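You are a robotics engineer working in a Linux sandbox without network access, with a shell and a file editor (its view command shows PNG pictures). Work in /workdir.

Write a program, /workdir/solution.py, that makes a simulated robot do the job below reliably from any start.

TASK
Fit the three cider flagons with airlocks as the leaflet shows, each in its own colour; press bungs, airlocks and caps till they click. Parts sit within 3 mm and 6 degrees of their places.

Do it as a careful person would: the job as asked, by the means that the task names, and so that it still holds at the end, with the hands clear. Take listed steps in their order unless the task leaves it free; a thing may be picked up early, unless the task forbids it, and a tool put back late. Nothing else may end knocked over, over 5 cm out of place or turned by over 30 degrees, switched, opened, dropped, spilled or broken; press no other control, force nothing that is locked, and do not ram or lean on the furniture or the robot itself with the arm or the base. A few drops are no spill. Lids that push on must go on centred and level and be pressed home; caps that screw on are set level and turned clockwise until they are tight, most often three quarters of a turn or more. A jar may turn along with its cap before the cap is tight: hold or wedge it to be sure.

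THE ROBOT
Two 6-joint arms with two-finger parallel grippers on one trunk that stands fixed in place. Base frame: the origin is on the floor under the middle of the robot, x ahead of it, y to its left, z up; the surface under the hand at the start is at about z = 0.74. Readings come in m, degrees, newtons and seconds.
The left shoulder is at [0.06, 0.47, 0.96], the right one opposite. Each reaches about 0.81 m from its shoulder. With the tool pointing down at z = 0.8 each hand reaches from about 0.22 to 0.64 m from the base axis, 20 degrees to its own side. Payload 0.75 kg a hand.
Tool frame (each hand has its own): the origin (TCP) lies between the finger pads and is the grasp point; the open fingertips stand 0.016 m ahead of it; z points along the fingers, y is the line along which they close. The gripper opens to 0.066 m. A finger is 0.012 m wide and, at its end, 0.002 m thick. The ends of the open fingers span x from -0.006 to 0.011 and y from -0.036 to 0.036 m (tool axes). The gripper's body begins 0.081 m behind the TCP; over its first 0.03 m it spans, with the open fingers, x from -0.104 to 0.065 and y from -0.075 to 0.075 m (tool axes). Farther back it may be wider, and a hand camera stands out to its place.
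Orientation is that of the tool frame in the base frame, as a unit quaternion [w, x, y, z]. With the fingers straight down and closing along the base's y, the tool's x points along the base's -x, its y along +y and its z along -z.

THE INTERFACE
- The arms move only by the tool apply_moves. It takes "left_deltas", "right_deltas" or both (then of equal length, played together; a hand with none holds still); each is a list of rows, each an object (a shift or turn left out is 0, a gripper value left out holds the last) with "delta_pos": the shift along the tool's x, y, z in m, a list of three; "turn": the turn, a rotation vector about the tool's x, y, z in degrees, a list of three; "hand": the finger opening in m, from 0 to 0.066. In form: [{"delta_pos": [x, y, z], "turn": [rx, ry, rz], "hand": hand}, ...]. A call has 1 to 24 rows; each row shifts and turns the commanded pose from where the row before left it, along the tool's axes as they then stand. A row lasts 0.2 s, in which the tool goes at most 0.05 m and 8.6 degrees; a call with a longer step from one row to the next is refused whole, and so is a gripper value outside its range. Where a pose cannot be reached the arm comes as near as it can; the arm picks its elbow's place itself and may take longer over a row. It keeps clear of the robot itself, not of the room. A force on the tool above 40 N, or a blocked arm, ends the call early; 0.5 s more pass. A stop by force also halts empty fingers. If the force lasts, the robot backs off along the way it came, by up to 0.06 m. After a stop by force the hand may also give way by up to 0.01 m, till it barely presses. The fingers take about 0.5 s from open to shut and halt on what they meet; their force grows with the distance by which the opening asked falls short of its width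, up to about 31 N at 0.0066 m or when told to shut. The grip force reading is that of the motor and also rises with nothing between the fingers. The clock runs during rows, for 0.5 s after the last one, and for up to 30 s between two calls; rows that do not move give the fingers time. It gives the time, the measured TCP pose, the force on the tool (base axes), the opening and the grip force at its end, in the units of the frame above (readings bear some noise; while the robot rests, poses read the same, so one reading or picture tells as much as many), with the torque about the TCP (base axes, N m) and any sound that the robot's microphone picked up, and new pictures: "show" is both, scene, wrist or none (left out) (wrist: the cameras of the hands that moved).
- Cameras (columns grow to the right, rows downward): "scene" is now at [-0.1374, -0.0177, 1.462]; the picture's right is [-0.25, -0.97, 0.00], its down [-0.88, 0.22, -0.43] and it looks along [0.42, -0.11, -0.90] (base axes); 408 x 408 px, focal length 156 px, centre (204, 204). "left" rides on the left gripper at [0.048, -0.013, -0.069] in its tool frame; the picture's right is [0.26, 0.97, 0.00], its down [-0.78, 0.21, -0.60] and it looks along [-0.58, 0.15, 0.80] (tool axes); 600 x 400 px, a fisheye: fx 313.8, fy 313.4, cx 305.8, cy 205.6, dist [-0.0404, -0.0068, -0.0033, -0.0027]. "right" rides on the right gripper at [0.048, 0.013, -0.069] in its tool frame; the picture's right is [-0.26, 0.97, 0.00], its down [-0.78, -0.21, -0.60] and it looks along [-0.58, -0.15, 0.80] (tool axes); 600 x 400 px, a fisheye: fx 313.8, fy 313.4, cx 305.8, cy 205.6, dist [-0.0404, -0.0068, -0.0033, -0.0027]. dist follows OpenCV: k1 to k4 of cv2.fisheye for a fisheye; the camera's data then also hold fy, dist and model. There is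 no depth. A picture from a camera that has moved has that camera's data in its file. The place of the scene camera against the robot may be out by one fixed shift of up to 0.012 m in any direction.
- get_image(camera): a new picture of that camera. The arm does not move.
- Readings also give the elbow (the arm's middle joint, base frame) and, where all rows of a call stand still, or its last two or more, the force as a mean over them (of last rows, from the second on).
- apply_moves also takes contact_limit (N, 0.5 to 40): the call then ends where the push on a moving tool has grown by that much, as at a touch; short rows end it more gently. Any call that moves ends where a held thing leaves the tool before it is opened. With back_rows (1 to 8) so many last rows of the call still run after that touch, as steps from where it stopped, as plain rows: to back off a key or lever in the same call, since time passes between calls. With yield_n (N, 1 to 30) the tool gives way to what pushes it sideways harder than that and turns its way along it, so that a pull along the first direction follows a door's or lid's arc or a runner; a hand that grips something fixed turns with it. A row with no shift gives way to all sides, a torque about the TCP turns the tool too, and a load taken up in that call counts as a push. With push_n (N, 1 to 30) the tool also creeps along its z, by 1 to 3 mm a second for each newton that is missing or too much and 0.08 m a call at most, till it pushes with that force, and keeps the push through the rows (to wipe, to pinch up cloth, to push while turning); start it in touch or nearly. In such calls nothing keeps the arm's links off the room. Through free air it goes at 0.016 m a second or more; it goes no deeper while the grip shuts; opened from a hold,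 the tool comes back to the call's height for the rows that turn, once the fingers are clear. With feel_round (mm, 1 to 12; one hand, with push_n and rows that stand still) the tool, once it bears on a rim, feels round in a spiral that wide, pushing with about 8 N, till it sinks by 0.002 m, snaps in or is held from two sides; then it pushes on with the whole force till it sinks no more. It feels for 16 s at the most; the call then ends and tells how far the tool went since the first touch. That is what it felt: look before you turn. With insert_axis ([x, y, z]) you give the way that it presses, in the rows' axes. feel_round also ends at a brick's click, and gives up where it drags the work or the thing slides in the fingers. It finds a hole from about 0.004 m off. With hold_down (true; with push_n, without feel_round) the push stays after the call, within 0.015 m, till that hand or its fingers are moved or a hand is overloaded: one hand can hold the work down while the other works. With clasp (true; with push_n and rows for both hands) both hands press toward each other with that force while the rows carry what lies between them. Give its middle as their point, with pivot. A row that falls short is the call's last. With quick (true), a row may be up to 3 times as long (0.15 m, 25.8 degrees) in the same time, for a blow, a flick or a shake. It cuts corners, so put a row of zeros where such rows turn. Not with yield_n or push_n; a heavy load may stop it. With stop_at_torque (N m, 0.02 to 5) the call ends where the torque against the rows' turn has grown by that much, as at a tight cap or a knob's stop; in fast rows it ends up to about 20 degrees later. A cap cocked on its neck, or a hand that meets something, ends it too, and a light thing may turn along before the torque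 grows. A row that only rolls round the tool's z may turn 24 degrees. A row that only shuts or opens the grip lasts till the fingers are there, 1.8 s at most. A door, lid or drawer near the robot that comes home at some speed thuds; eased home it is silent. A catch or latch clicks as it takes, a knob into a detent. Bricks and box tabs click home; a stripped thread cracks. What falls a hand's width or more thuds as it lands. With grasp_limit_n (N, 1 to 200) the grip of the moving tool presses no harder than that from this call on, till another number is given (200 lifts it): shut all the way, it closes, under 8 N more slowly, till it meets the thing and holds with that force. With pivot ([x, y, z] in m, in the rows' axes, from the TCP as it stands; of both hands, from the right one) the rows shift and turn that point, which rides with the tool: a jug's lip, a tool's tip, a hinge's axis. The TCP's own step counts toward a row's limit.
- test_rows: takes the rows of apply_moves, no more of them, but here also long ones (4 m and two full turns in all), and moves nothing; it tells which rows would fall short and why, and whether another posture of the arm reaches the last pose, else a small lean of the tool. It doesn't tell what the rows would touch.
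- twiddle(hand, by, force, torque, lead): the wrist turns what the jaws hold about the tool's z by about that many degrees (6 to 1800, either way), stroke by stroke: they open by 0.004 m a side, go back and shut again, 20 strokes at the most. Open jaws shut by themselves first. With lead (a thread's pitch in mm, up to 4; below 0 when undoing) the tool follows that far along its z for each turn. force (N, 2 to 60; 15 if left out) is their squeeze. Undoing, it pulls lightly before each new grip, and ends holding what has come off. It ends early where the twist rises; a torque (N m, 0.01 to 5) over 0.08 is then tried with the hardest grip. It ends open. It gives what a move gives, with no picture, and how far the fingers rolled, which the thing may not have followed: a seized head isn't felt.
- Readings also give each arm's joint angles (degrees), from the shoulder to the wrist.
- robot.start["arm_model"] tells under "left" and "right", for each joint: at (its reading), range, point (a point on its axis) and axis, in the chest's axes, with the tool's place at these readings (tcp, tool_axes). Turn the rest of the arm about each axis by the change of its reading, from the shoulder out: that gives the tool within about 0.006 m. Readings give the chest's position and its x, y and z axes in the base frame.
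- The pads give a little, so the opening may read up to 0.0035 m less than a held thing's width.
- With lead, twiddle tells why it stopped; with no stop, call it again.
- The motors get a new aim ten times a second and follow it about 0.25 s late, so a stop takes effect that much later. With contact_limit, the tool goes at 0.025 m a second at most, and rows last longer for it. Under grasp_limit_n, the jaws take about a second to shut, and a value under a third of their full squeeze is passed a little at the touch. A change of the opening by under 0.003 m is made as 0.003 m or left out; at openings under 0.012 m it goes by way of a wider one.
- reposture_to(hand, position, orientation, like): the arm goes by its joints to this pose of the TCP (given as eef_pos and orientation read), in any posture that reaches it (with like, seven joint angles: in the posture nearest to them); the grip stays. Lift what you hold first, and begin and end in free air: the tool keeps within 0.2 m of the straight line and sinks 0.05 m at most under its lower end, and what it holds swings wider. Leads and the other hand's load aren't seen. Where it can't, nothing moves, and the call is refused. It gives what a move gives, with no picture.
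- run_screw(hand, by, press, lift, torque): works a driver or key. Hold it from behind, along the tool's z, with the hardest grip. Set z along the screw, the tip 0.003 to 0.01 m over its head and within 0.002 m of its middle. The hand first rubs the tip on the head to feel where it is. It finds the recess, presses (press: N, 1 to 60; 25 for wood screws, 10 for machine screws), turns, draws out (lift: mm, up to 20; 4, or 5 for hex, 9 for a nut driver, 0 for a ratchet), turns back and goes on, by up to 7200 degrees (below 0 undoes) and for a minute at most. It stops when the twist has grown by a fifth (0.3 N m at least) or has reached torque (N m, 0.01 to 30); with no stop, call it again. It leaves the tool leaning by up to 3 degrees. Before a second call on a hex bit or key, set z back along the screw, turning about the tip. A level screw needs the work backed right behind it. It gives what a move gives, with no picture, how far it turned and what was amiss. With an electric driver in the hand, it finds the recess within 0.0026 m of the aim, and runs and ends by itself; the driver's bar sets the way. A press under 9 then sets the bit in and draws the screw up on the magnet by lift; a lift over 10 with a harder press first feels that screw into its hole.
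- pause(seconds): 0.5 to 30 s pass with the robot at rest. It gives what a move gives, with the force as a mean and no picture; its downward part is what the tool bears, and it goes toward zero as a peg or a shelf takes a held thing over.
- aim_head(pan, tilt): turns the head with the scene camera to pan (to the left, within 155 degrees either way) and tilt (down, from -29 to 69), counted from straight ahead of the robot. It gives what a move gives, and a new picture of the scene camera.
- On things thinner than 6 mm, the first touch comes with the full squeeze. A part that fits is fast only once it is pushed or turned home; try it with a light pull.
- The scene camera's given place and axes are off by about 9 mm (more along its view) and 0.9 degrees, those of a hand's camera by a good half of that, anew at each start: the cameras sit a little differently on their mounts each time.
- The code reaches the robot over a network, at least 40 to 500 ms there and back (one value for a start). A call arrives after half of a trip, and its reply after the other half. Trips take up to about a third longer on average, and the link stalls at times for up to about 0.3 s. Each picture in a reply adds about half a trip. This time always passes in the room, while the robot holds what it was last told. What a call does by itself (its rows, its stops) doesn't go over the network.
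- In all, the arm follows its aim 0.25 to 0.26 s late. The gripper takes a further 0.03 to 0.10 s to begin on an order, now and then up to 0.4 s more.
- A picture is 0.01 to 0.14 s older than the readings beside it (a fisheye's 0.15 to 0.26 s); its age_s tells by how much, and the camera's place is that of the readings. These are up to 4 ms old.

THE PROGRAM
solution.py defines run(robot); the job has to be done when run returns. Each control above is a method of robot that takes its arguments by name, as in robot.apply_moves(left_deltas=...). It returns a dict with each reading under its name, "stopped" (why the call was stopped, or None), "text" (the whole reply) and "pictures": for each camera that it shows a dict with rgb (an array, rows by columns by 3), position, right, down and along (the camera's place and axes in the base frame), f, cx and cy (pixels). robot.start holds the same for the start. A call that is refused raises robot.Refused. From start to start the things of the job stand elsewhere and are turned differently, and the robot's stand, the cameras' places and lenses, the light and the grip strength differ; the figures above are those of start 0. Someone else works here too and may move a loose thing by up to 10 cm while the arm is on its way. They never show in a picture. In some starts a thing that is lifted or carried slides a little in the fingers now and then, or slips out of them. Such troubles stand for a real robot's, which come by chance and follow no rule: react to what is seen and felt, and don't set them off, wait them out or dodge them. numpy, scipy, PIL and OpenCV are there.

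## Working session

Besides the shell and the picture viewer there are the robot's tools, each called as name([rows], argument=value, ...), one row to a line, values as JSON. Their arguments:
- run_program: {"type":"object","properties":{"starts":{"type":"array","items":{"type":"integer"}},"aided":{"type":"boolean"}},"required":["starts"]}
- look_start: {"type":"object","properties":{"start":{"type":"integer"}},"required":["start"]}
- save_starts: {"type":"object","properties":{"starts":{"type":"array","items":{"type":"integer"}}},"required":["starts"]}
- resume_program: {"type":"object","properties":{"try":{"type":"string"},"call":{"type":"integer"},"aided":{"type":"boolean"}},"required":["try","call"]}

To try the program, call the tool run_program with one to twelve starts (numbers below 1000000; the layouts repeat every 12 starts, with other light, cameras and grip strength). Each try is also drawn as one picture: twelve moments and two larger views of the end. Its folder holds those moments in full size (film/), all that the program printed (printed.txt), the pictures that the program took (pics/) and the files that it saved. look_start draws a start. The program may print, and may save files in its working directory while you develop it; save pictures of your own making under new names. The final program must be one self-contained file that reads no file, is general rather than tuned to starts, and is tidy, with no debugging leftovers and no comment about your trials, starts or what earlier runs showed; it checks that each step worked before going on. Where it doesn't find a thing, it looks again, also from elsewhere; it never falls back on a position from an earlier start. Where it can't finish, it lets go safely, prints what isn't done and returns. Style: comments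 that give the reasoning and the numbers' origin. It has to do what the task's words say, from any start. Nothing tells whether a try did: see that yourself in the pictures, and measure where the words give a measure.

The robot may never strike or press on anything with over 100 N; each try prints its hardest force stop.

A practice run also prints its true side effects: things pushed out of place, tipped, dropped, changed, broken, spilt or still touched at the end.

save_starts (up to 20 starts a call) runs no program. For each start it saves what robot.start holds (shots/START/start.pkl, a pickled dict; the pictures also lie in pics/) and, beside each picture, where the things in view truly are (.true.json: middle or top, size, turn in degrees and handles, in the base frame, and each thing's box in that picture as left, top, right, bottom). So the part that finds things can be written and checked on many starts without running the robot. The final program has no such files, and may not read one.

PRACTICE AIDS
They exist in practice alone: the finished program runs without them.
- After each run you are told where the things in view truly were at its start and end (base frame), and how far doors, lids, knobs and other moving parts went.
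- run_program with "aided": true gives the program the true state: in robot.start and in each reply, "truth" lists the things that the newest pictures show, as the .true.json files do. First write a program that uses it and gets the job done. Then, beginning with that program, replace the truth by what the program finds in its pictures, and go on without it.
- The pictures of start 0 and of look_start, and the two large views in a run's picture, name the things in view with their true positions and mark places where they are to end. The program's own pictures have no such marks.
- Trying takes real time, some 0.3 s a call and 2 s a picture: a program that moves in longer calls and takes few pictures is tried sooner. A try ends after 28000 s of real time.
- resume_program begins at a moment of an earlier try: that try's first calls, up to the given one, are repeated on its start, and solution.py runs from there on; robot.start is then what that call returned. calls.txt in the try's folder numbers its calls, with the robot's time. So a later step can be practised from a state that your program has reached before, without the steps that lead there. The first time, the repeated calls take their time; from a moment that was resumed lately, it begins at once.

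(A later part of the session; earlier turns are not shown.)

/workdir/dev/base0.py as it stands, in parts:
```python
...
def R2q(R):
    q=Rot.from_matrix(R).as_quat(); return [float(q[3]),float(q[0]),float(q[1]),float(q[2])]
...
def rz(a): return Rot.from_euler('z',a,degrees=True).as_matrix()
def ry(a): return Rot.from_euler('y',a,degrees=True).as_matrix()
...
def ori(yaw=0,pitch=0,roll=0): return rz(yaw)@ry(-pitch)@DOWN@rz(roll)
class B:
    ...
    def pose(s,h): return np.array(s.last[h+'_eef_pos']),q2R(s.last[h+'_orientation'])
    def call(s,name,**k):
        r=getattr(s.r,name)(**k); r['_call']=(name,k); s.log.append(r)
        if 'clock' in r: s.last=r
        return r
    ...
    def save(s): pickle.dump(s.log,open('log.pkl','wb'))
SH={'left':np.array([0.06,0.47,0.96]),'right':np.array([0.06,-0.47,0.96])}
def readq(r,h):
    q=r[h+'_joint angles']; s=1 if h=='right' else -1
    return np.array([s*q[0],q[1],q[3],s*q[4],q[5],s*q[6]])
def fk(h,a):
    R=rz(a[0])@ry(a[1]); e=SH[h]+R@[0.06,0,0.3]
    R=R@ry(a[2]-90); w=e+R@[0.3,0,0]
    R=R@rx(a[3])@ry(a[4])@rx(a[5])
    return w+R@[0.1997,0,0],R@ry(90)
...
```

View /workdir/v/a.png

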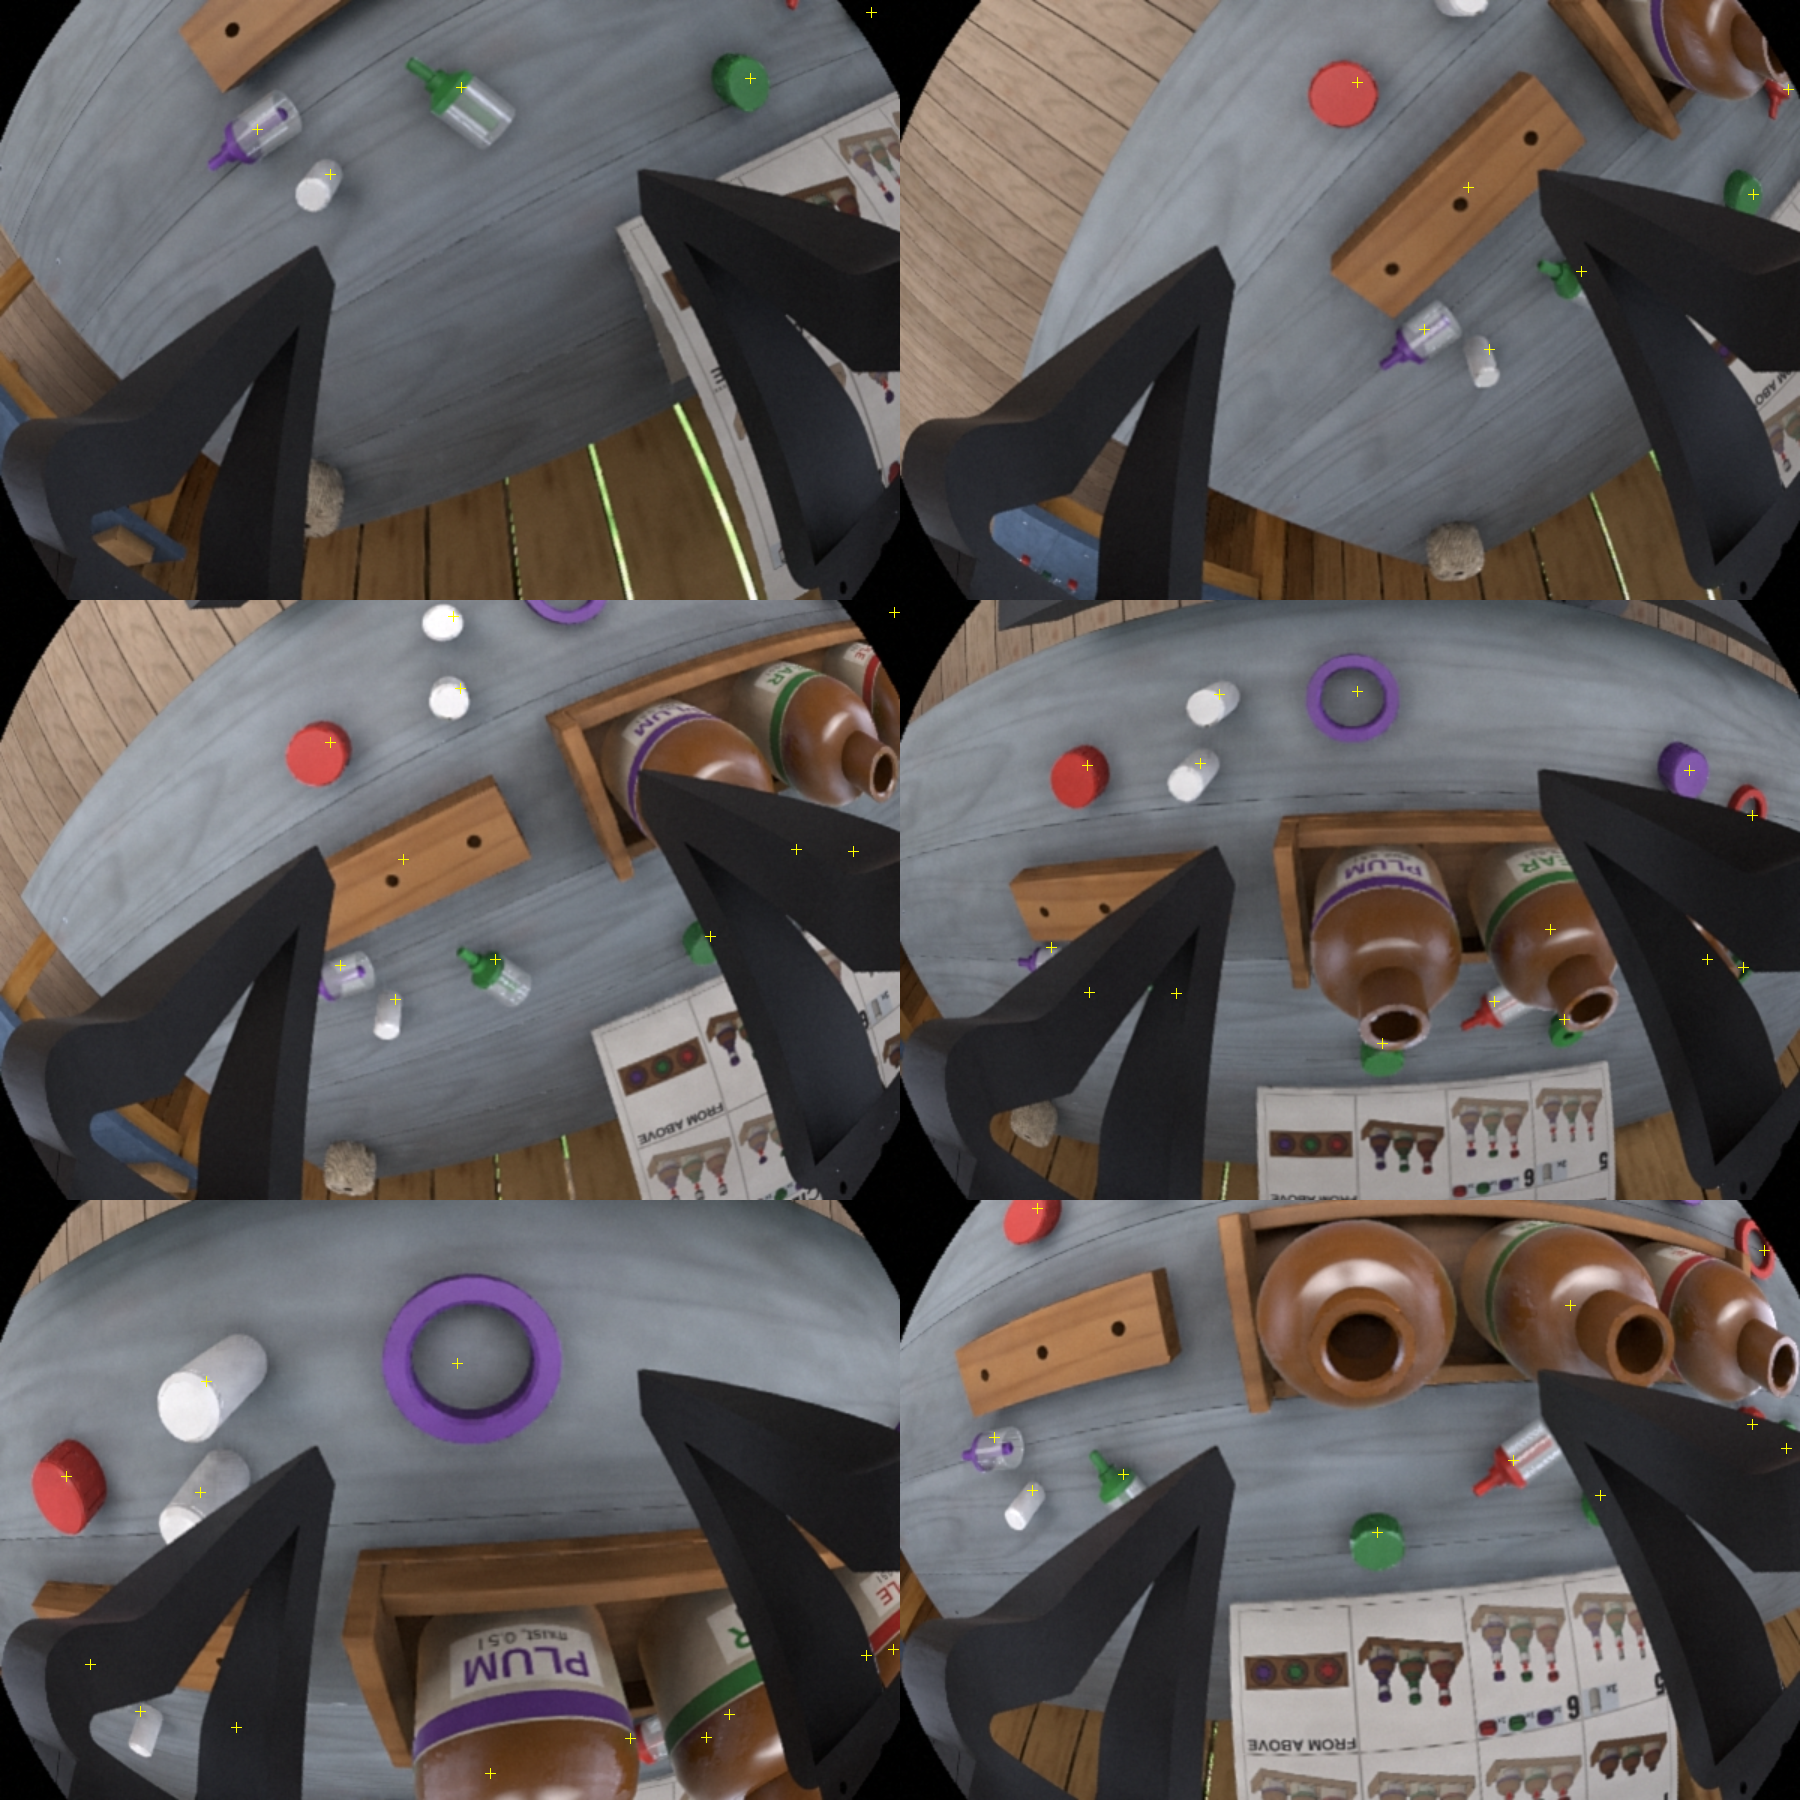

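```bash
cd /workdir; cat >> dev/base0.py <<'EOF'
def ik(h,p,R,sgn=1):
    w=np.array(p)-0.1997*R[:,2]-SH[h]; a1=np.degrees(np.arctan2(w[1],w[0])); r=np.hypot(w[0],w[1]); d=np.linalg.norm(w)
    L1=np.hypot(.06,.3); L2=.3; dl=np.degrees(np.arctan2(.06,.3))
    e1=np.degrees(np.arctan2(w[2],r)+np.arccos((L1**2+d*d-L2**2)/(2*L1*d)))
    bend=180-np.degrees(np.arccos((L1**2+L2**2-d*d)/(2*L1*L2)))
    a2=90-e1-dl; a3=bend+dl
    M=(rz(a1)@ry(a2+a3-90)).T@R@ry(-90)
    a5=sgn*np.degrees(np.arccos(M[0,0])); a4=np.degrees(np.arctan2(sgn*M[1,0],-sgn*M[2,0])); a6=np.degrees(np.arctan2(sgn*M[0,1],sgn*M[0,2]))
    return np.array([a1,a2,a3,a4,a5,a6])
def seven(h,a):
    s=1 if h=='right' else -1
    return [float(x) for x in (s*a[0],a[1],0,a[2],s*a[3],a[4],s*a[5])]
class C(B):
    def __init__(s,robot):
        B.__init__(s,robot); s.cmd={}
    def repost(s,h,a):
        p,R=fk(h,a)
        r=s.call('reposture_to',hand=h,position=[float(x) for x in p],orientation=R2q(R),like=seven(h,a)); s.cmd[h]=np.array(a,float); r['_cmd']={k:v.copy() for k,v in s.cmd.items()}
        return r
    def jmove(s,h,qs,hold=0,**k):
        rows=[]; a=s.cmd[h]
        for q in qs:
            p0,R0=fk(h,a); p1,R1=fk(h,q)
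            rows.append({'delta_pos':[float(x) for x in R0.T@(p1-p0)],'turn':[float(x) for x in Rot.from_matrix(R0.T@R1).as_rotvec(degrees=True)]}); a=np.array(q,float)
        rows+=[{}]*hold
        k[h+'_deltas']=rows; r=s.call('apply_moves',**k); s.cmd[h]=a; r['_cmd']={k:v.copy() for k,v in s.cmd.items()}
        return r
    def rep(s,h,tag=''):
        r=s.last; q=readq(r,h); p,R=s.pose(h)
        print(tag,'t',r['clock'],'q-cmd',(q-s.cmd[h]).round(2),'dp',((p-fk(h,s.cmd[h])[0])*1000).round(1),r.get(h+'_mean force',r[h+'_ft_force']),r[h+'_wrist_torque'],r['stopped'] or '')
EOF
cat dev/base0.py > solution.py; cat >> solution.py <<'EOF'
def run(robot):
    b=C(robot)
    h='right'
    for p,o in [([0.45,-0.62,0.95],ori(-20,10)),([0.62,-0.7,0.93],ori(-22,35))]:
        a=ik(h,p,o); print('POSTURE',a)
        r=b.repost(h,a); b.rep(h,'repost')
        b.jmove(h,[a],4); b.rep(h,'hold')
        for j in range(6):
            for d in [3,0,-3,-2.5,-2,-1.5,-1,-0.5,0]:
                e=np.zeros(6); e[j]=d
                b.jmove(h,[(b.cmd[h]+a+e)/2,a+e],2); b.rep(h,f'j{j+1} {d:5.1f}')
        for i in range(3):
            b.call('pause',seconds=3); b.rep(h,'pause')
    # look at the left gripper
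    b.repost('left',ik('left',[0.45,0.02,1.05],ori(-45,0)));b.rep('left')
    for roll in (0,45,90,135,-90):
        b.repost('left',ik('left',[0.45,0.02,1.02],ori(-45,0,roll)));b.rep('left')
        b.repost(h,ik(h,[0.39,-0.16,1.14],ori(65,50)));b.rep(h)
        b.call('get_image',camera=h)
    b.save()
EOF
```

```text
(no output)
```

run_program(starts=[0])

```text
start 0: the program crashed; ended at 180 s after 118 calls; force stops 0; side effects: none; picture: runs/005_start0/film.png
truly, at the start (base frame, m): red neck ring middle [0.33, -0.066, 0.746], turned 128.0 degrees; float bell middle [0.3, -0.524, 0.761], turned 119.0 degrees; green neck ring middle [0.528, 0.039, 0.746], turned -149.0 degrees; float bell middle [0.256, -0.506, 0.761], turned -14.0 degrees; purple neck ring middle [0.263, -0.424, 0.746], turned -10.0 degrees; float bell middle [0.516, -0.701, 0.761], turned 3.0 degrees; red bung middle [0.499, -0.054, 0.753], turned -123.0 degrees; red airlock middle [0.528, -0.306, 0.757], turned -53.0 degrees; red dust cap middle [0.292, -0.618, 0.751], turned -7.0 degrees; green bung middle [0.569, -0.221, 0.753], turned 10.0 degrees; green airlock middle [0.514, -0.599, 0.757], turned -160.0 degrees; green dust cap middle [0.592, -0.408, 0.751], turned -29.0 degrees; purple bung middle [0.34, 0.169, 0.753], turned 45.0 degrees; purple airlock middle [0.46, -0.725, 0.757], turned -94.0 degrees; purple dust cap middle [0.298, -0.172, 0.751], turned -130.0 degrees; flagon carrier middle [0.4, -0.3, 0.81], turned -90.0 degrees
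truly, at the end (base frame, m): red neck ring middle [0.33, -0.066, 0.746], turned 128.0 degrees; float bell middle [0.3, -0.524, 0.761], turned 119.0 degrees; green neck ring middle [0.528, 0.039, 0.746], turned -149.0 degrees; float bell middle [0.256, -0.506, 0.761], turned -14.0 degrees; purple neck ring middle [0.263, -0.424, 0.746], turned -10.0 degrees; float bell middle [0.516, -0.701, 0.761], turned 3.0 degrees; red bung middle [0.499, -0.054, 0.753], turned -123.0 degrees; red airlock middle [0.528, -0.306, 0.757], turned -53.0 degrees; red dust cap middle [0.292, -0.618, 0.751], turned -7.0 degrees; green bung middle [0.569, -0.221, 0.753], turned 10.0 degrees; green airlock middle [0.514, -0.599, 0.757], turned -160.0 degrees; green dust cap middle [0.592, -0.408, 0.751], turned -29.0 degrees; purple bung middle [0.34, 0.169, 0.753], turned 45.0 degrees; purple airlock middle [0.46, -0.725, 0.757], turned -94.0 degrees; purple dust cap middle [0.298, -0.172, 0.751], turned -130.0 degrees; airlock stand middle [0.395, -0.62, 0.753], turned -90.0 degrees
6   0.0 t 169.2 q-cmd [-0.09  1.08  0.07 -0.29  0.45  0.14] dp [ -2.9   0.  -12.4] [-4.47, 1.84, 0.47] [-0.07, -0.05, -0.01] 
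pause t 172.8 q-cmd [-0.09  1.08  0.07 -0.19  0.45  0.04] dp [ -2.7   0.  -12.3] [-2.94, 1.39, 0.19] [-0.03, 0.03, -0.01] 
pause t 176.4 q-cmd [-0.09  1.08  0.07 -0.19  0.45  0.04] dp [ -2.7  -0.1 -12.4] [-1.41, 0.92, 0.59] [-0.04, 0.01, -0.01] 
pause t 180.0 q-cmd [-0.09  1.08 -0.03 -0.19  0.45 -0.06] dp [ -2.7  -0.2 -12.5] [-1.19, 0.95, 0.35] [0.0, 0.07, -0.02] 
solution.py:51: RuntimeWarning: invalid value encountered in arccos
  e1=np.degrees(np.arctan2(w[2],r)+np.arccos((L1**2+d*d-L2**2)/(2*L1*d)))
solution.py:52: RuntimeWarning: invalid value encountered in arccos
  bend=180-np.degrees(np.arccos((L1**2+L2**2-d*d)/(2*L1*L2)))
  r = _umath_linalg.det(a, signature=signature)
Traceback (most recent call last):
  File "solution.py", line 92, in run
    b.repost('left',ik('left',[0.45,0.02,1.05],ori(-45,0)));b.rep('left')
    ~~~~~~~~^^^^^^^^^^^^^^^^^^^^^^^^^^^^^^^^^^^^^^^^^^^^^^^
  File "solution.py", line 65, in repost
    r=s.call('reposture_to',hand=h,position=[float(x) for x in p],orientation=R2q(R),like=seven(h,a)); s.cmd[h]=np.array(a,float); r['_cmd']={k:v.copy() for k,v in s.cmd.items()}
                                                                              ~~~^^^
  File "solution.py", line 6, in R2q
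    q=Rot.from_matrix(R).as_quat(); return [float(q[3]),float(q[0]),float(q[1]),float(q[2])]
      ~~~~~~~~~~~~~~~^^^
  File "scipy/spatial/transform/_rotation.pyx", line 1159, in scipy.spatial.transform._rotation.Rotation.from_matrix
numpy.linalg.LinAlgError: SVD did not converge
```

```bash
cd /workdir; head -122 runs/005_start0/printed.txt
```

```text
POSTURE [-21.1314   7.9838 101.9119   0.2266  60.1064  -1.2272]
repost t 1.5 q-cmd [ 0.23  0.22 -0.41  0.07  0.59 -0.17] dp [ 0.1  1.7 -0.1] [1.1, 0.3, 4.4] [0.07, 0.23, 0.0] 
hold t 3.1 q-cmd [ 0.13  0.32 -0.31  0.17  0.39 -0.17] dp [-0.   1.6 -1. ] [1.6, 0.06, 4.57] [0.04, 0.24, 0.01] 
j1   3.0 t 4.5 q-cmd [-0.27  0.32  0.09  0.17 -0.11 -0.17] dp [-1.4 -1.  -3.1] [2.17, -1.53, 4.05] [0.06, 0.28, 0.03] 
j1   0.0 t 5.9 q-cmd [ 0.03  0.32  0.19  0.17 -0.11 -0.37] dp [-0.6  0.8 -3.5] [2.62, -0.3, 3.4] [0.0, 0.13, 0.06] 
j1  -3.0 t 7.3 q-cmd [-0.07  0.32  0.19  0.17 -0.11 -0.47] dp [-0.9  0.5 -3.6] [-2.31, 1.67, 1.52] [-0.05, 0.02, 0.03] 
j1  -2.5 t 8.7 q-cmd [-0.27  0.42  0.19  0.17 -0.11  0.03] dp [-1.5 -0.9 -3.7] [-3.33, 0.53, 0.24] [-0.05, -0.17, 0.04] 
j1  -2.0 t 10.1 q-cmd [-0.37  0.42  0.19  0.17  0.19 -0.17] dp [-2.6 -1.3 -3.7] [-6.87, 2.04, -1.41] [-0.14, -0.19, 0.04] 
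j1  -1.5 t 11.6 q-cmd [-0.27  0.42  0.09 -0.03  0.49 -0.07] dp [-3.1 -1.1 -3.9] [-7.73, 2.58, -1.41] [-0.14, -0.2, -0.02] 
j1  -1.0 t 13.0 q-cmd [-0.47  0.42  0.09 -0.03  0.29 -0.07] dp [-3.3 -2.2 -3.7] [-3.38, 0.47, 1.89] [0.05, 0.27, 0.03] 
j1  -0.5 t 14.4 q-cmd [-0.37  0.42  0.09  0.07  0.19 -0.17] dp [-2.4 -1.8 -3.8] [-3.44, 0.66, 0.09] [-0.12, -0.11, 0.01] 
j1   0.0 t 15.8 q-cmd [-0.27  0.42  0.09  0.07  0.19 -0.07] dp [-2.1 -1.1 -4.1] [-2.68, 0.56, 0.18] [-0.09, -0.17, 0.08] 
j2   3.0 t 17.2 q-cmd [-0.07 -0.18  0.19 -0.23  0.09  0.13] dp [-1.9 -0.4  0.1] [1.07, -0.98, 4.18] [0.16, 0.22, -0.03] 
j2   0.0 t 18.6 q-cmd [-0.07  2.12  0.19 -0.03  0.09 -0.07] dp [ -2.6   0.4 -16.4] [6.13, -2.4, -3.75] [-0.04, -0.25, 0.0] 
j2  -3.0 t 20.0 q-cmd [-0.07  2.22  0.19 -0.13  0.09 -0.07] dp [ -1.6  -0.  -16.7] [8.83, -3.37, -0.61] [0.08, 0.25, 0.0] 
j2  -2.5 t 21.4 q-cmd [-0.07  1.62  0.19  0.07 -0.01 -0.07] dp [ -1.2   0.4 -13. ] [7.41, -2.79, 0.33] [0.03, 0.15, -0.02] 
j2  -2.0 t 22.8 q-cmd [-0.07  1.12  0.29 -0.23 -0.01  0.13] dp [-1.8 -0.3 -9.5] [5.55, -2.72, 1.48] [0.17, 0.2, -0.02] 
j2  -1.5 t 24.2 q-cmd [-0.07  0.62  0.29 -0.23 -0.01  0.13] dp [-2.1 -0.2 -6. ] [0.65, 0.12, 1.62] [0.03, 0.24, 0.04] 
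j2  -1.0 t 25.6 q-cmd [-0.07  0.12  0.29 -0.23 -0.01  0.13] dp [-2.1 -0.2 -2.6] [-4.68, 1.86, 0.52] [-0.04, 0.0, -0.02] 
j2  -0.5 t 27.1 q-cmd [ 0.03  0.12  0.29 -0.23  0.09  0.13] dp [-2.2  0.  -2.5] [-4.75, 1.03, 0.8] [0.03, -0.02, -0.01] 
j2   0.0 t 28.5 q-cmd [ 0.03  0.12  0.29 -0.23  0.09  0.23] dp [-2.2 -0.1 -2.3] [-5.49, 1.44, -0.13] [-0.04, -0.14, 0.0] 
j3   3.0 t 29.9 q-cmd [ 0.03  0.12 -0.21 -0.13  0.19  0.03] dp [ 0.1 -0.1  0.1] [0.88, -0.67, 3.16] [-0.04, -0.14, -0.03] 
j3   0.0 t 31.3 q-cmd [ 0.13  0.22  0.69 -0.23  0.19  0.23] dp [-4.3  2.2 -5.8] [-9.76, 2.9, -2.03] [0.03, -0.11, 0.01] 
j3  -3.0 t 32.7 q-cmd [ 0.23  0.22  0.79 -0.23  0.19  0.23] dp [-4.2  2.4 -6.5] [-9.42, 3.69, -2.48] [-0.02, -0.15, 0.0] 
j3  -2.5 t 34.1 q-cmd [ 0.13  0.32  0.29 -0.23  0.09  0.13] dp [-1.6  1.3 -3.5] [-1.39, 1.25, 0.51] [-0.12, -0.19, -0.02] 
j3  -2.0 t 35.5 q-cmd [ 0.03  0.32 -0.21 -0.23  0.09 -0.07] dp [ 0.3 -0.2 -0.9] [1.65, -0.16, 3.13] [-0.07, -0.1, 0.01] 
j3  -1.5 t 36.9 q-cmd [ 0.03  0.32 -0.01 -0.23 -0.01 -0.07] dp [-0.5 -0.3 -2.1] [1.51, -0.84, 3.6] [0.05, 0.11, -0.02] 
j3  -1.0 t 38.3 q-cmd [ 0.03  0.32 -0.01 -0.23 -0.01 -0.07] dp [-0.3 -0.1 -2.2] [3.12, -1.12, 4.1] [0.09, 0.22, -0.03] 
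j3  -0.5 t 39.8 q-cmd [ 0.03  0.32  0.09 -0.23 -0.01 -0.17] dp [-0.7 -0.4 -2.9] [2.04, -0.37, 2.86] [-0.04, -0.09, 0.02] 
j3   0.0 t 41.2 q-cmd [ 0.03  0.42 -0.01 -0.23 -0.01 -0.17] dp [-0.4 -0.4 -2.8] [3.38, -0.62, 3.5] [-0.01, 0.1, -0.04] 
j4   3.0 t 42.6 q-cmd [ 0.03  0.42 -0.01 -0.53 -0.01  0.13] dp [-1.2 -1.1 -2.9] [-0.02, -0.38, 2.22] [-0.06, 0.01, 0.0] 
j4   0.0 t 44.0 q-cmd [ 0.03  0.42  0.09 -0.13 -0.01  0.03] dp [-1.2  0.3 -3.4] [1.13, -0.48, 2.24] [0.17, 0.19, -0.01] 
j4  -3.0 t 45.4 q-cmd [-0.07  0.42  0.29 -0.03 -0.01 -0.17] dp [-1.9  0.3 -4.7] [1.44, -0.45, 2.34] [0.0, -0.06, 0.05] 
j4  -2.5 t 46.8 q-cmd [-0.07  0.42  0.29 -0.03  0.19 -0.27] dp [-2.5  0.6 -4.6] [-3.89, 1.39, -0.68] [-0.09, -0.19, 0.01] 
j4  -2.0 t 48.2 q-cmd [ 0.03  0.42  0.29 -0.53  0.19 -0.27] dp [-3.  -0.8 -4.6] [-3.03, 0.73, 0.23] [-0.11, -0.14, 0.05] 
j4  -1.5 t 49.6 q-cmd [ 0.03  0.42  0.29 -0.63  0.19  0.03] dp [-3.  -0.8 -4.6] [-1.25, 0.23, 1.17] [-0.03, 0.07, 0.03] 
j4  -1.0 t 51.0 q-cmd [ 0.03  0.42  0.29 -0.53  0.19 -0.07] dp [-2.9 -0.5 -4.6] [-3.3, 1.32, 0.07] [-0.07, 0.01, -0.03] 
j4  -0.5 t 52.5 q-cmd [ 0.03  0.42  0.19 -0.43  0.19 -0.37] dp [-2.8 -0.6 -4.6] [-2.49, 1.29, 1.14] [0.03, 0.16, 0.03] 
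j4   0.0 t 53.9 q-cmd [-0.07  0.52  0.29 -0.53  0.19 -0.17] dp [-2.8 -0.7 -4.9] [1.18, -0.41, 2.47] [0.05, 0.28, 0.03] 
j5   3.0 t 55.3 q-cmd [ 0.03  0.52  0.29 -0.23  0.19 -0.17] dp [-2.4  0.2 -4.8] [-4.96, 1.47, -1.04] [-0.04, -0.28, 0.02] 
j5   0.0 t 56.7 q-cmd [ 0.03  0.52  0.29 -0.23  0.19 -0.17] dp [-2.5  0.3 -5.2] [1.82, -1.58, 3.0] [0.11, 0.2, -0.01] 
j5  -3.0 t 58.1 q-cmd [ 0.03  0.52  0.29 -0.03  0.39 -0.27] dp [-3.1  1.  -5.5] [-1.84, 0.84, 1.62] [0.05, 0.25, 0.02] 
j5  -2.5 t 59.5 q-cmd [ 0.03  0.52  0.29 -0.03  0.19 -0.27] dp [-2.2  0.9 -5.5] [-3.76, 1.49, -1.12] [-0.15, -0.21, 0.01] 
j5  -2.0 t 60.9 q-cmd [ 0.03  0.52  0.19 -0.03 -0.01 -0.27] dp [-1.5  0.8 -5. ] [-3.07, 1.39, -0.81] [-0.12, -0.2, 0.03] 
j5  -1.5 t 62.3 q-cmd [ 0.03  0.52  0.19 -0.03 -0.21 -0.27] dp [-0.8  0.3 -4.9] [0.49, 0.03, 0.21] [-0.1, -0.24, 0.03] 
j5  -1.0 t 63.7 q-cmd [ 0.03  0.52  0.19  0.07  0.19 -0.27] dp [-2.3  0.8 -5.2] [-5.36, 2.14, -1.16] [-0.08, -0.25, -0.03] 
j5  -0.5 t 65.2 q-cmd [ 0.03  0.52  0.19  0.07 -0.01 -0.27] dp [-1.3  0.5 -5. ] [0.36, -0.02, 0.32] [-0.17, -0.25, 0.01] 
j5   0.0 t 66.6 q-cmd [-0.07  0.52  0.29  0.07 -0.21 -0.27] dp [-0.8  0.2 -5.1] [3.91, -1.16, 1.12] [-0.11, -0.23, -0.03] 
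j6   3.0 t 68.0 q-cmd [ 0.03  0.52  0.29 -0.23  0.19 -0.27] dp [-2.7  0.2 -5.7] [-1.52, 0.47, 0.25] [0.05, 0.21, 0.02] 
j6   0.0 t 69.4 q-cmd [-0.07  0.52  0.29 -0.03  0.19 -0.07] dp [-2.3  0.9 -5.5] [0.53, -0.57, 1.33] [-0.01, 0.13, 0.02] 
j6  -3.0 t 70.8 q-cmd [-0.07  0.62  0.29 -0.03  0.09  0.03] dp [-2.4  0.6 -5.6] [1.24, 0.11, 1.97] [0.04, 0.22, -0.02] 
j6  -2.5 t 72.2 q-cmd [-0.07  0.62  0.29 -0.03  0.09 -0.07] dp [-2.5  0.6 -5.7] [-0.43, -0.23, -0.23] [-0.02, -0.07, 0.03] 
j6  -2.0 t 73.6 q-cmd [-0.07  0.62  0.29 -0.03  0.09 -0.27] dp [-2.5  0.6 -5.7] [-0.61, 0.19, -0.18] [-0.02, -0.06, -0.02] 
j6  -1.5 t 75.0 q-cmd [-0.07  0.62  0.29 -0.03  0.09 -0.37] dp [-2.4  0.6 -5.7] [-4.36, 1.37, -1.17] [-0.04, -0.15, -0.01] 
j6  -1.0 t 76.4 q-cmd [-0.07  0.62  0.29 -0.03  0.19 -0.47] dp [-2.3  0.6 -5.6] [-0.63, 0.47, 0.26] [-0.07, -0.08, 0.04] 
j6  -0.5 t 77.8 q-cmd [ 0.03  0.62  0.29 -0.03  0.19 -0.07] dp [-2.3  0.7 -5.7] [0.62, -0.79, 1.11] [0.05, 0.17, 0.02] 
j6   0.0 t 79.3 q-cmd [ 0.03  0.62  0.29 -0.03  0.19 -0.17] dp [-2.4  0.8 -5.8] [-0.63, 0.18, -0.1] [-0.05, -0.07, -0.01] 
pause t 82.9 q-cmd [ 0.03  0.62  0.29 -0.03  0.19 -0.17] dp [-2.4  0.8 -5.8] [-0.63, 0.05, 0.02] [-0.04, -0.02, 0.01] 
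pause t 86.5 q-cmd [ 0.03  0.62  0.29 -0.03  0.19 -0.17] dp [-2.4  0.8 -5.8] [-0.73, 0.2, -0.03] [-0.06, -0.05, -0.02] 
pause t 90.1 q-cmd [ 0.03  0.62  0.29 -0.03  0.19 -0.17] dp [-2.4  0.9 -5.9] [-0.63, 0.12, 0.04] [-0.04, -0.01, 0.02] 
POSTURE [-22.4053  30.9179  77.133    0.3868  36.9505  -0.6411]
repost t 91.4 q-cmd [ 0.21  0.28  0.87 -0.09  0.55 -0.16] dp [ -5.3   4.2 -10.2] [-11.9, 6.1, -0.3] [0.06, 0.26, 0.02] 
hold t 93.0 q-cmd [ 0.21  0.38  0.67 -0.09  0.55 -0.16] dp [-4.   3.4 -9.3] [-12.1, 5.44, 0.1] [0.07, 0.22, 0.0] 
j1   3.0 t 94.4 q-cmd [-0.19  0.58  0.37  0.11  0.55 -0.16] dp [-4.5 -0.9 -9.4] [-12.7, 4.43, 0.28] [0.05, 0.14, 0.02] 
j1   0.0 t 95.8 q-cmd [ 0.11  0.58  0.27  0.41  0.35 -0.46] dp [-2.2  2.9 -9. ] [-8.56, 4.03, 0.45] [0.09, 0.26, 0.0] 
j1  -3.0 t 97.2 q-cmd [ 0.21  0.58  0.17  0.31  0.45 -0.36] dp [-1.3  3.9 -8.6] [-9.5, 4.94, -0.5] [-0.12, -0.2, 0.0] 
j1  -2.5 t 98.6 q-cmd [-0.09  0.68  0.17  0.01  0.25  0.14] dp [-2.3  0.2 -8.3] [-6.7, 2.51, 0.32] [0.17, 0.23, -0.02] 
j1  -2.0 t 100.0 q-cmd [-0.19  0.68  0.17  0.11  0.25  0.14] dp [-2.3 -0.3 -8.3] [-7.48, 2.84, 0.29] [-0.17, -0.23, 0.0] 
j1  -1.5 t 101.4 q-cmd [-0.09  0.68  0.17  0.01  0.25  0.04] dp [-2.   0.6 -8.5] [-8.61, 3.37, -0.24] [-0.16, -0.23, -0.02] 
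j1  -1.0 t 102.8 q-cmd [ 0.11  0.68  0.07 -0.59  0.25  0.64] dp [-2.   0.3 -8.6] [-1.77, 0.06, 1.79] [0.05, -0.01, -0.01] 
j1  -0.5 t 104.3 q-cmd [-0.09  0.68  0.07 -0.19  0.25  0.34] dp [-2.6 -1.  -8.6] [-4.6, 1.75, 0.27] [-0.15, -0.19, 0.04] 
j1   0.0 t 105.7 q-cmd [-0.19  0.78  0.07 -0.19  0.45  0.44] dp [-2.9 -0.8 -9. ] [-10.08, 3.84, -0.81] [-0.11, -0.2, 0.02] 
j2   3.0 t 107.1 q-cmd [-0.19  0.28  0.07 -0.09  0.15  0.04] dp [-1.8 -0.9 -3.9] [-0.35, -0.43, 3.56] [0.13, 0.25, -0.01] 
j2   0.0 t 108.5 q-cmd [ 0.01  2.78  0.07 -0.39  0.25  0.54] dp [ -3.8   0.8 -29.8] [12.78, -5.08, -2.95] [-0.13, -0.06, 0.03] 
j2  -3.0 t 109.9 q-cmd [ 0.01  2.78  0.17  0.41  0.35 -0.46] dp [ -1.8   1.9 -30.3] [11.75, -4.73, -2.33] [0.06, 0.02, 0.01] 
j2  -2.5 t 111.3 q-cmd [ 0.01  2.18  0.27 -0.29  0.15  0.44] dp [ -2.4   0.7 -25.2] [6.67, -2.99, -2.35] [0.0, -0.23, -0.02] 
j2  -2.0 t 112.7 q-cmd [ 0.01  1.68  0.47 -0.59 -0.05  0.54] dp [ -2.6   0.3 -20.7] [4.94, -2.33, -1.03] [-0.07, -0.22, -0.01] 
j2  -1.5 t 114.1 q-cmd [ 0.01  1.18  0.47 -0.39  0.05  0.54] dp [ -2.9   0.8 -15.7] [-5.08, 2.09, -1.52] [-0.11, -0.1, 0.0] 
j2  -1.0 t 115.5 q-cmd [ 0.01  0.68  0.37  0.31  0.35 -0.36] dp [ -2.9   2.3 -10.8] [-9.16, 4.44, -1.12] [-0.11, -0.15, 0.0] 
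j2  -0.5 t 117.0 q-cmd [0.01 0.28 0.37 0.01 0.25 0.14] dp [-2.8  1.5 -6.5] [-1.92, 1.0, 2.67] [-0.06, -0.24, 0.0] 
j2   0.0 t 118.4 q-cmd [ 0.01  0.38  0.37 -0.49  0.15  0.44] dp [-2.7  0.4 -6.6] [-7.66, 2.96, 1.44] [0.06, 0.01, 0.03] 
j3   3.0 t 119.8 q-cmd [ 0.11  0.48 -0.23 -0.39  0.25  0.64] dp [-0.3  0.2 -3.6] [2.41, -1.73, 3.27] [0.05, 0.16, 0.02] 
j3   0.0 t 121.2 q-cmd [ 0.11  0.48  0.77 -0.49  0.25  0.64] dp [ -4.5   1.9 -10.8] [-12.7, 5.65, -0.17] [-0.02, -0.02, 0.03] 
j3  -3.0 t 122.6 q-cmd [ 0.11  0.48  0.67 -0.29  0.15  0.44] dp [-3.1  1.9 -9.7] [-13.5, 5.57, -1.75] [-0.05, -0.21, -0.01] 
j3  -2.5 t 124.0 q-cmd [0.01 0.58 0.07 0.11 0.15 0.04] dp [-1.   1.1 -6.6] [-2.5, 1.63, 2.21] [0.06, 0.25, 0.0] 
j3  -2.0 t 125.4 q-cmd [ 0.01  0.58 -0.13 -0.09  0.15  0.14] dp [-0.4 -0.1 -5.8] [2.76, -1.17, 3.59] [0.03, 0.22, 0.01] 
j3  -1.5 t 126.8 q-cmd [ 0.01  0.58 -0.23  0.01  0.45  0.04] dp [-1.   0.5 -5.9] [1.69, -0.85, 1.95] [-0.09, -0.23, 0.02] 
j3  -1.0 t 128.2 q-cmd [ 0.01  0.58 -0.03  0.11  0.25 -0.06] dp [-0.8  0.5 -6.6] [4.61, -1.19, 3.29] [-0.01, 0.07, 0.0] 
j3  -0.5 t 129.7 q-cmd [ 0.01  0.68  0.07  0.21  0.15 -0.26] dp [-1.4  1.  -7.5] [5.31, -1.78, 3.41] [0.02, 0.25, -0.01] 
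j3   0.0 t 131.1 q-cmd [ 0.01  0.68 -0.13 -0.29  0.05 -0.16] dp [-0.5 -0.5 -5.9] [3.98, -1.98, 3.46] [0.11, 0.1, 0.01] 
j4   3.0 t 132.5 q-cmd [ 0.01  0.68 -0.13 -0.79  0.25  0.34] dp [-1.6 -1.3 -6.8] [-1.65, 0.31, 1.01] [-0.18, -0.2, 0.02] 
j4   0.0 t 133.9 q-cmd [ 0.01  0.68 -0.13 -0.49  0.45  0.44] dp [-1.9 -0.3 -7.4] [-1.98, 0.4, 0.79] [-0.06, -0.27, 0.01] 
j4  -3.0 t 135.3 q-cmd [ 0.01  0.68 -0.13  0.11  0.45  0.14] dp [-1.2  0.8 -7.6] [-7.26, 2.92, 0.3] [-0.03, -0.23, -0.01] 
j4  -2.5 t 136.7 q-cmd [ 0.01  0.78 -0.13 -0.39  0.45  0.14] dp [-1.5 -0.  -7.8] [0.26, 0.2, 2.4] [0.0, 0.15, 0.0] 
j4  -2.0 t 138.1 q-cmd [ 0.01  0.78 -0.13  0.01  0.45 -0.36] dp [-1.5  0.8 -8. ] [-3.94, 2.26, 0.4] [-0.1, -0.04, -0.01] 
j4  -1.5 t 139.5 q-cmd [ 0.01  0.78 -0.13  0.31  0.55 -0.46] dp [-1.3  1.1 -8.2] [-2.97, 1.9, 0.43] [-0.09, -0.13, 0.02] 
j4  -1.0 t 140.9 q-cmd [ 0.01  0.78 -0.13 -0.49  0.55  0.24] dp [-1.9 -0.4 -8.4] [-8.06, 2.8, -0.07] [-0.06, -0.17, 0.02] 
j4  -0.5 t 142.3 q-cmd [ 0.01  0.78 -0.13 -0.19  0.55 -0.06] dp [-1.7  0.2 -8.5] [-8.45, 3.59, -0.52] [-0.12, -0.19, 0.05] 
j4   0.0 t 143.8 q-cmd [ 0.01  0.88 -0.13 -0.29  0.55  0.34] dp [-1.9  0.  -8.7] [2.26, -0.98, 2.04] [0.11, 0.14, 0.0] 
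j5   3.0 t 145.2 q-cmd [ 0.01  0.88  0.07 -0.59 -0.25  0.54] dp [-1.1 -1.  -8.8] [3.61, -2.18, 1.71] [-0.01, -0.29, 0.0] 
j5   0.0 t 146.6 q-cmd [ 0.01  0.88  0.17 -0.59  0.35  0.64] dp [ -2.7  -0.1 -11.1] [1.31, -1.17, 1.87] [0.17, 0.23, 0.01] 
j5  -3.0 t 148.0 q-cmd [ 0.01  0.88  0.27 -0.19  0.65  0.14] dp [ -3.3   1.4 -12.2] [0.73, -1.03, 1.84] [0.15, 0.21, 0.04] 
j5  -2.5 t 149.4 q-cmd [ 0.01  0.88  0.27 -0.09 -0.05  0.14] dp [ -1.8   1.  -11.5] [0.99, -0.53, 1.28] [-0.15, -0.19, -0.01] 
j5  -2.0 t 150.8 q-cmd [0.01 0.88 0.27 0.01 0.35 0.04] dp [ -2.9   1.5 -12.1] [-5.05, 2.8, -0.38] [-0.06, -0.14, 0.01] 
j5  -1.5 t 152.2 q-cmd [ 0.01  0.88  0.27 -0.19  0.25  0.14] dp [ -2.3   0.9 -11.8] [-3.53, 1.55, -0.1] [-0.13, -0.23, 0.01] 
j5  -1.0 t 153.6 q-cmd [ 0.01  0.98  0.27  0.01 -0.25  0.04] dp [ -1.    0.6 -11. ] [3.09, -1.01, 1.49] [-0.01, 0.01, -0.02] 
j5  -0.5 t 155.1 q-cmd [ 0.01  0.98  0.27  0.11 -0.25 -0.06] dp [ -1.3   1.  -11.2] [-2.15, 1.27, -0.08] [-0.13, -0.21, -0.01] 
j5   0.0 t 156.5 q-cmd [ 0.01  0.98  0.27 -0.19 -0.05  0.14] dp [ -1.9   0.5 -11.6] [-4.28, 1.5, -0.11] [-0.11, -0.19, -0.01] 
j6   3.0 t 157.9 q-cmd [ 0.01  0.98  0.27 -0.29  0.35 -0.06] dp [ -3.1   0.6 -12.3] [-8.64, 3.52, -0.74] [0.03, -0.07, 0.0] 
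j6   0.0 t 159.3 q-cmd [ 0.01  0.98  0.17  0.01  0.45 -0.36] dp [ -3.    0.9 -12.3] [-6.61, 3.38, -0.09] [-0.13, -0.2, 0.0] 
j6  -3.0 t 160.7 q-cmd [-0.09  0.98  0.17  0.21  0.15 -0.16] dp [ -1.9   0.6 -11.7] [3.43, -0.92, 2.3] [0.03, 0.31, 0.0] 
j6  -2.5 t 162.1 q-cmd [-0.09  0.98  0.27  0.21  0.15 -0.66] dp [ -2.1   0.5 -12. ] [3.36, -0.93, 1.77] [0.04, 0.08, -0.03] 
j6  -2.0 t 163.5 q-cmd [-0.09  0.98  0.27  0.01  0.45 -0.26] dp [ -3.2   0.6 -12.8] [-11.02, 4.52, -1.42] [-0.03, -0.23, -0.05] 
j6  -1.5 t 164.9 q-cmd [-0.09  0.98  0.17 -0.09  0.45 -0.26] dp [ -3.    0.4 -12.5] [-7.14, 3.02, -0.58] [0.03, -0.06, -0.02] 
j6  -1.0 t 166.3 q-cmd [-0.09  1.08  0.07 -0.19  0.45 -0.16] dp [ -2.9   0.2 -12.4] [-6.18, 2.2, 0.48] [0.07, 0.09, 0.0] 
j6  -0.5 t 167.7 q-cmd [-0.09  1.08  0.07 -0.29  0.45 -0.06] dp [ -3.   -0.1 -12.4] [-0.53, -0.23, 0.59] [0.05, 0.03, 0.0] 
j6   0.0 t 169.2 q-cmd [-0.09  1.08  0.07 -0.29  0.45  0.14] dp [ -2.9   0.  -12.4] [-4.47, 1.84, 0.47] [-0.07, -0.05, -0.01] 
pause t 172.8 q-cmd [-0.09  1.08  0.07 -0.19  0.45  0.04] dp [ -2.7   0.  -12.3] [-2.94, 1.39, 0.19] [-0.03, 0.03, -0.01] 
pause t 176.4 q-cmd [-0.09  1.08  0.07 -0.19  0.45  0.04] dp [ -2.7  -0.1 -12.4] [-1.41, 0.92, 0.59] [-0.04, 0.01, -0.01] 
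pause t 180.0 q-cmd [-0.09  1.08 -0.03 -0.19  0.45 -0.06] dp [ -2.7  -0.2 -12.5] [-1.19, 0.95, 0.35] [0.0, 0.07, -0.02] 
solution.py:51: RuntimeWarning: invalid value encountered in arccos
  e1=np.degrees(np.arctan2(w[2],r)+np.arccos((L1**2+d*d-L2**2)/(2*L1*d)))
```

```bash
cd /workdir; cat dev/base0.py > solution.py; cat >> solution.py <<'EOF'
def run(robot):
    b=C(robot)
    h='right'
    def go(h,p,R,pic=None):
        a=ik(h,p,R); a0=b.cmd[h]
        p0,R0=fk(h,a0)
        n=int(max(2,np.abs(a-a0).max()/5,np.linalg.norm(np.array(p)-p0)/0.03)+1)
        qs=[a0+(a-a0)*(i+1)/n for i in range(n)]
        for i in range(0,n,20): b.jmove(h,qs[i:i+20],2)
        b.rep(h)
        if pic: b.call('get_image',camera=pic)
    b.repost('left',ik('left',[0.36,0.1,1.0],ori(-45,0)));b.rep('left')
    b.repost(h,ik(h,[0.33,-0.16,1.1],ori(60,40)));b.rep(h)
    for roll in (0,60,105,150,-30,-75,-120):
        go('left',[0.36,0.08,0.98],ori(-45,0,roll))
        b.call('get_image',camera=h)
    go(h,[0.4,-0.45,1.05],ori(0,0))
    T=np.array([0.34,0.169,0.753])
    for dz,back,pitch,yaw in [(0.15,0,0,-47),(0.06,0,0,-47),(0.025,0,0,-47),(0.02,-0.0,35,-47),(0.02,0.02,45,-47),(0.02,0.02,40,-10),(0.15,0,0,-47)]:
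        go('left',T+[0,0,dz]+rz(yaw)@[-back,0,0],ori(yaw,pitch),'left')
    T=np.array([0.514,-0.599,0.757])
    for dz,back,pitch,yaw in [(0.15,0,0,-16),(0.06,0,0,-70),(0.03,0,0,-70),(0.03,0,0,20),(0.03,0,0,110),(0.15,0,0,-16)]:
        go(h,T+[0,0,dz]+rz(yaw)@[-back,0,0],ori(yaw,pitch),h)
    b.save()
EOF
python3 - <<'EOF'
import cv2,numpy as np
def crop(n,x,y,w=100,s=4):
    im=cv2.imread(f'/workdir/runs/004_start0/pics/{n}_right.png'); im=cv2.copyMakeBorder(im,100,100,100,100,0)
    return cv2.resize(im[y+100-w:y+100+w,x+100-w:x+100+w],None,fx=s*100/w,fy=s*100/w,interpolation=cv2.INTER_CUBIC)
cv2.imwrite('/workdir/v/a.png',np.vstack([np.hstack([crop('074',315,150),crop('074',65,180,60)]),np.hstack([crop('150',310,90,70),crop('120',110,170,70)])]))
EOF
```

```text
(no output)
```

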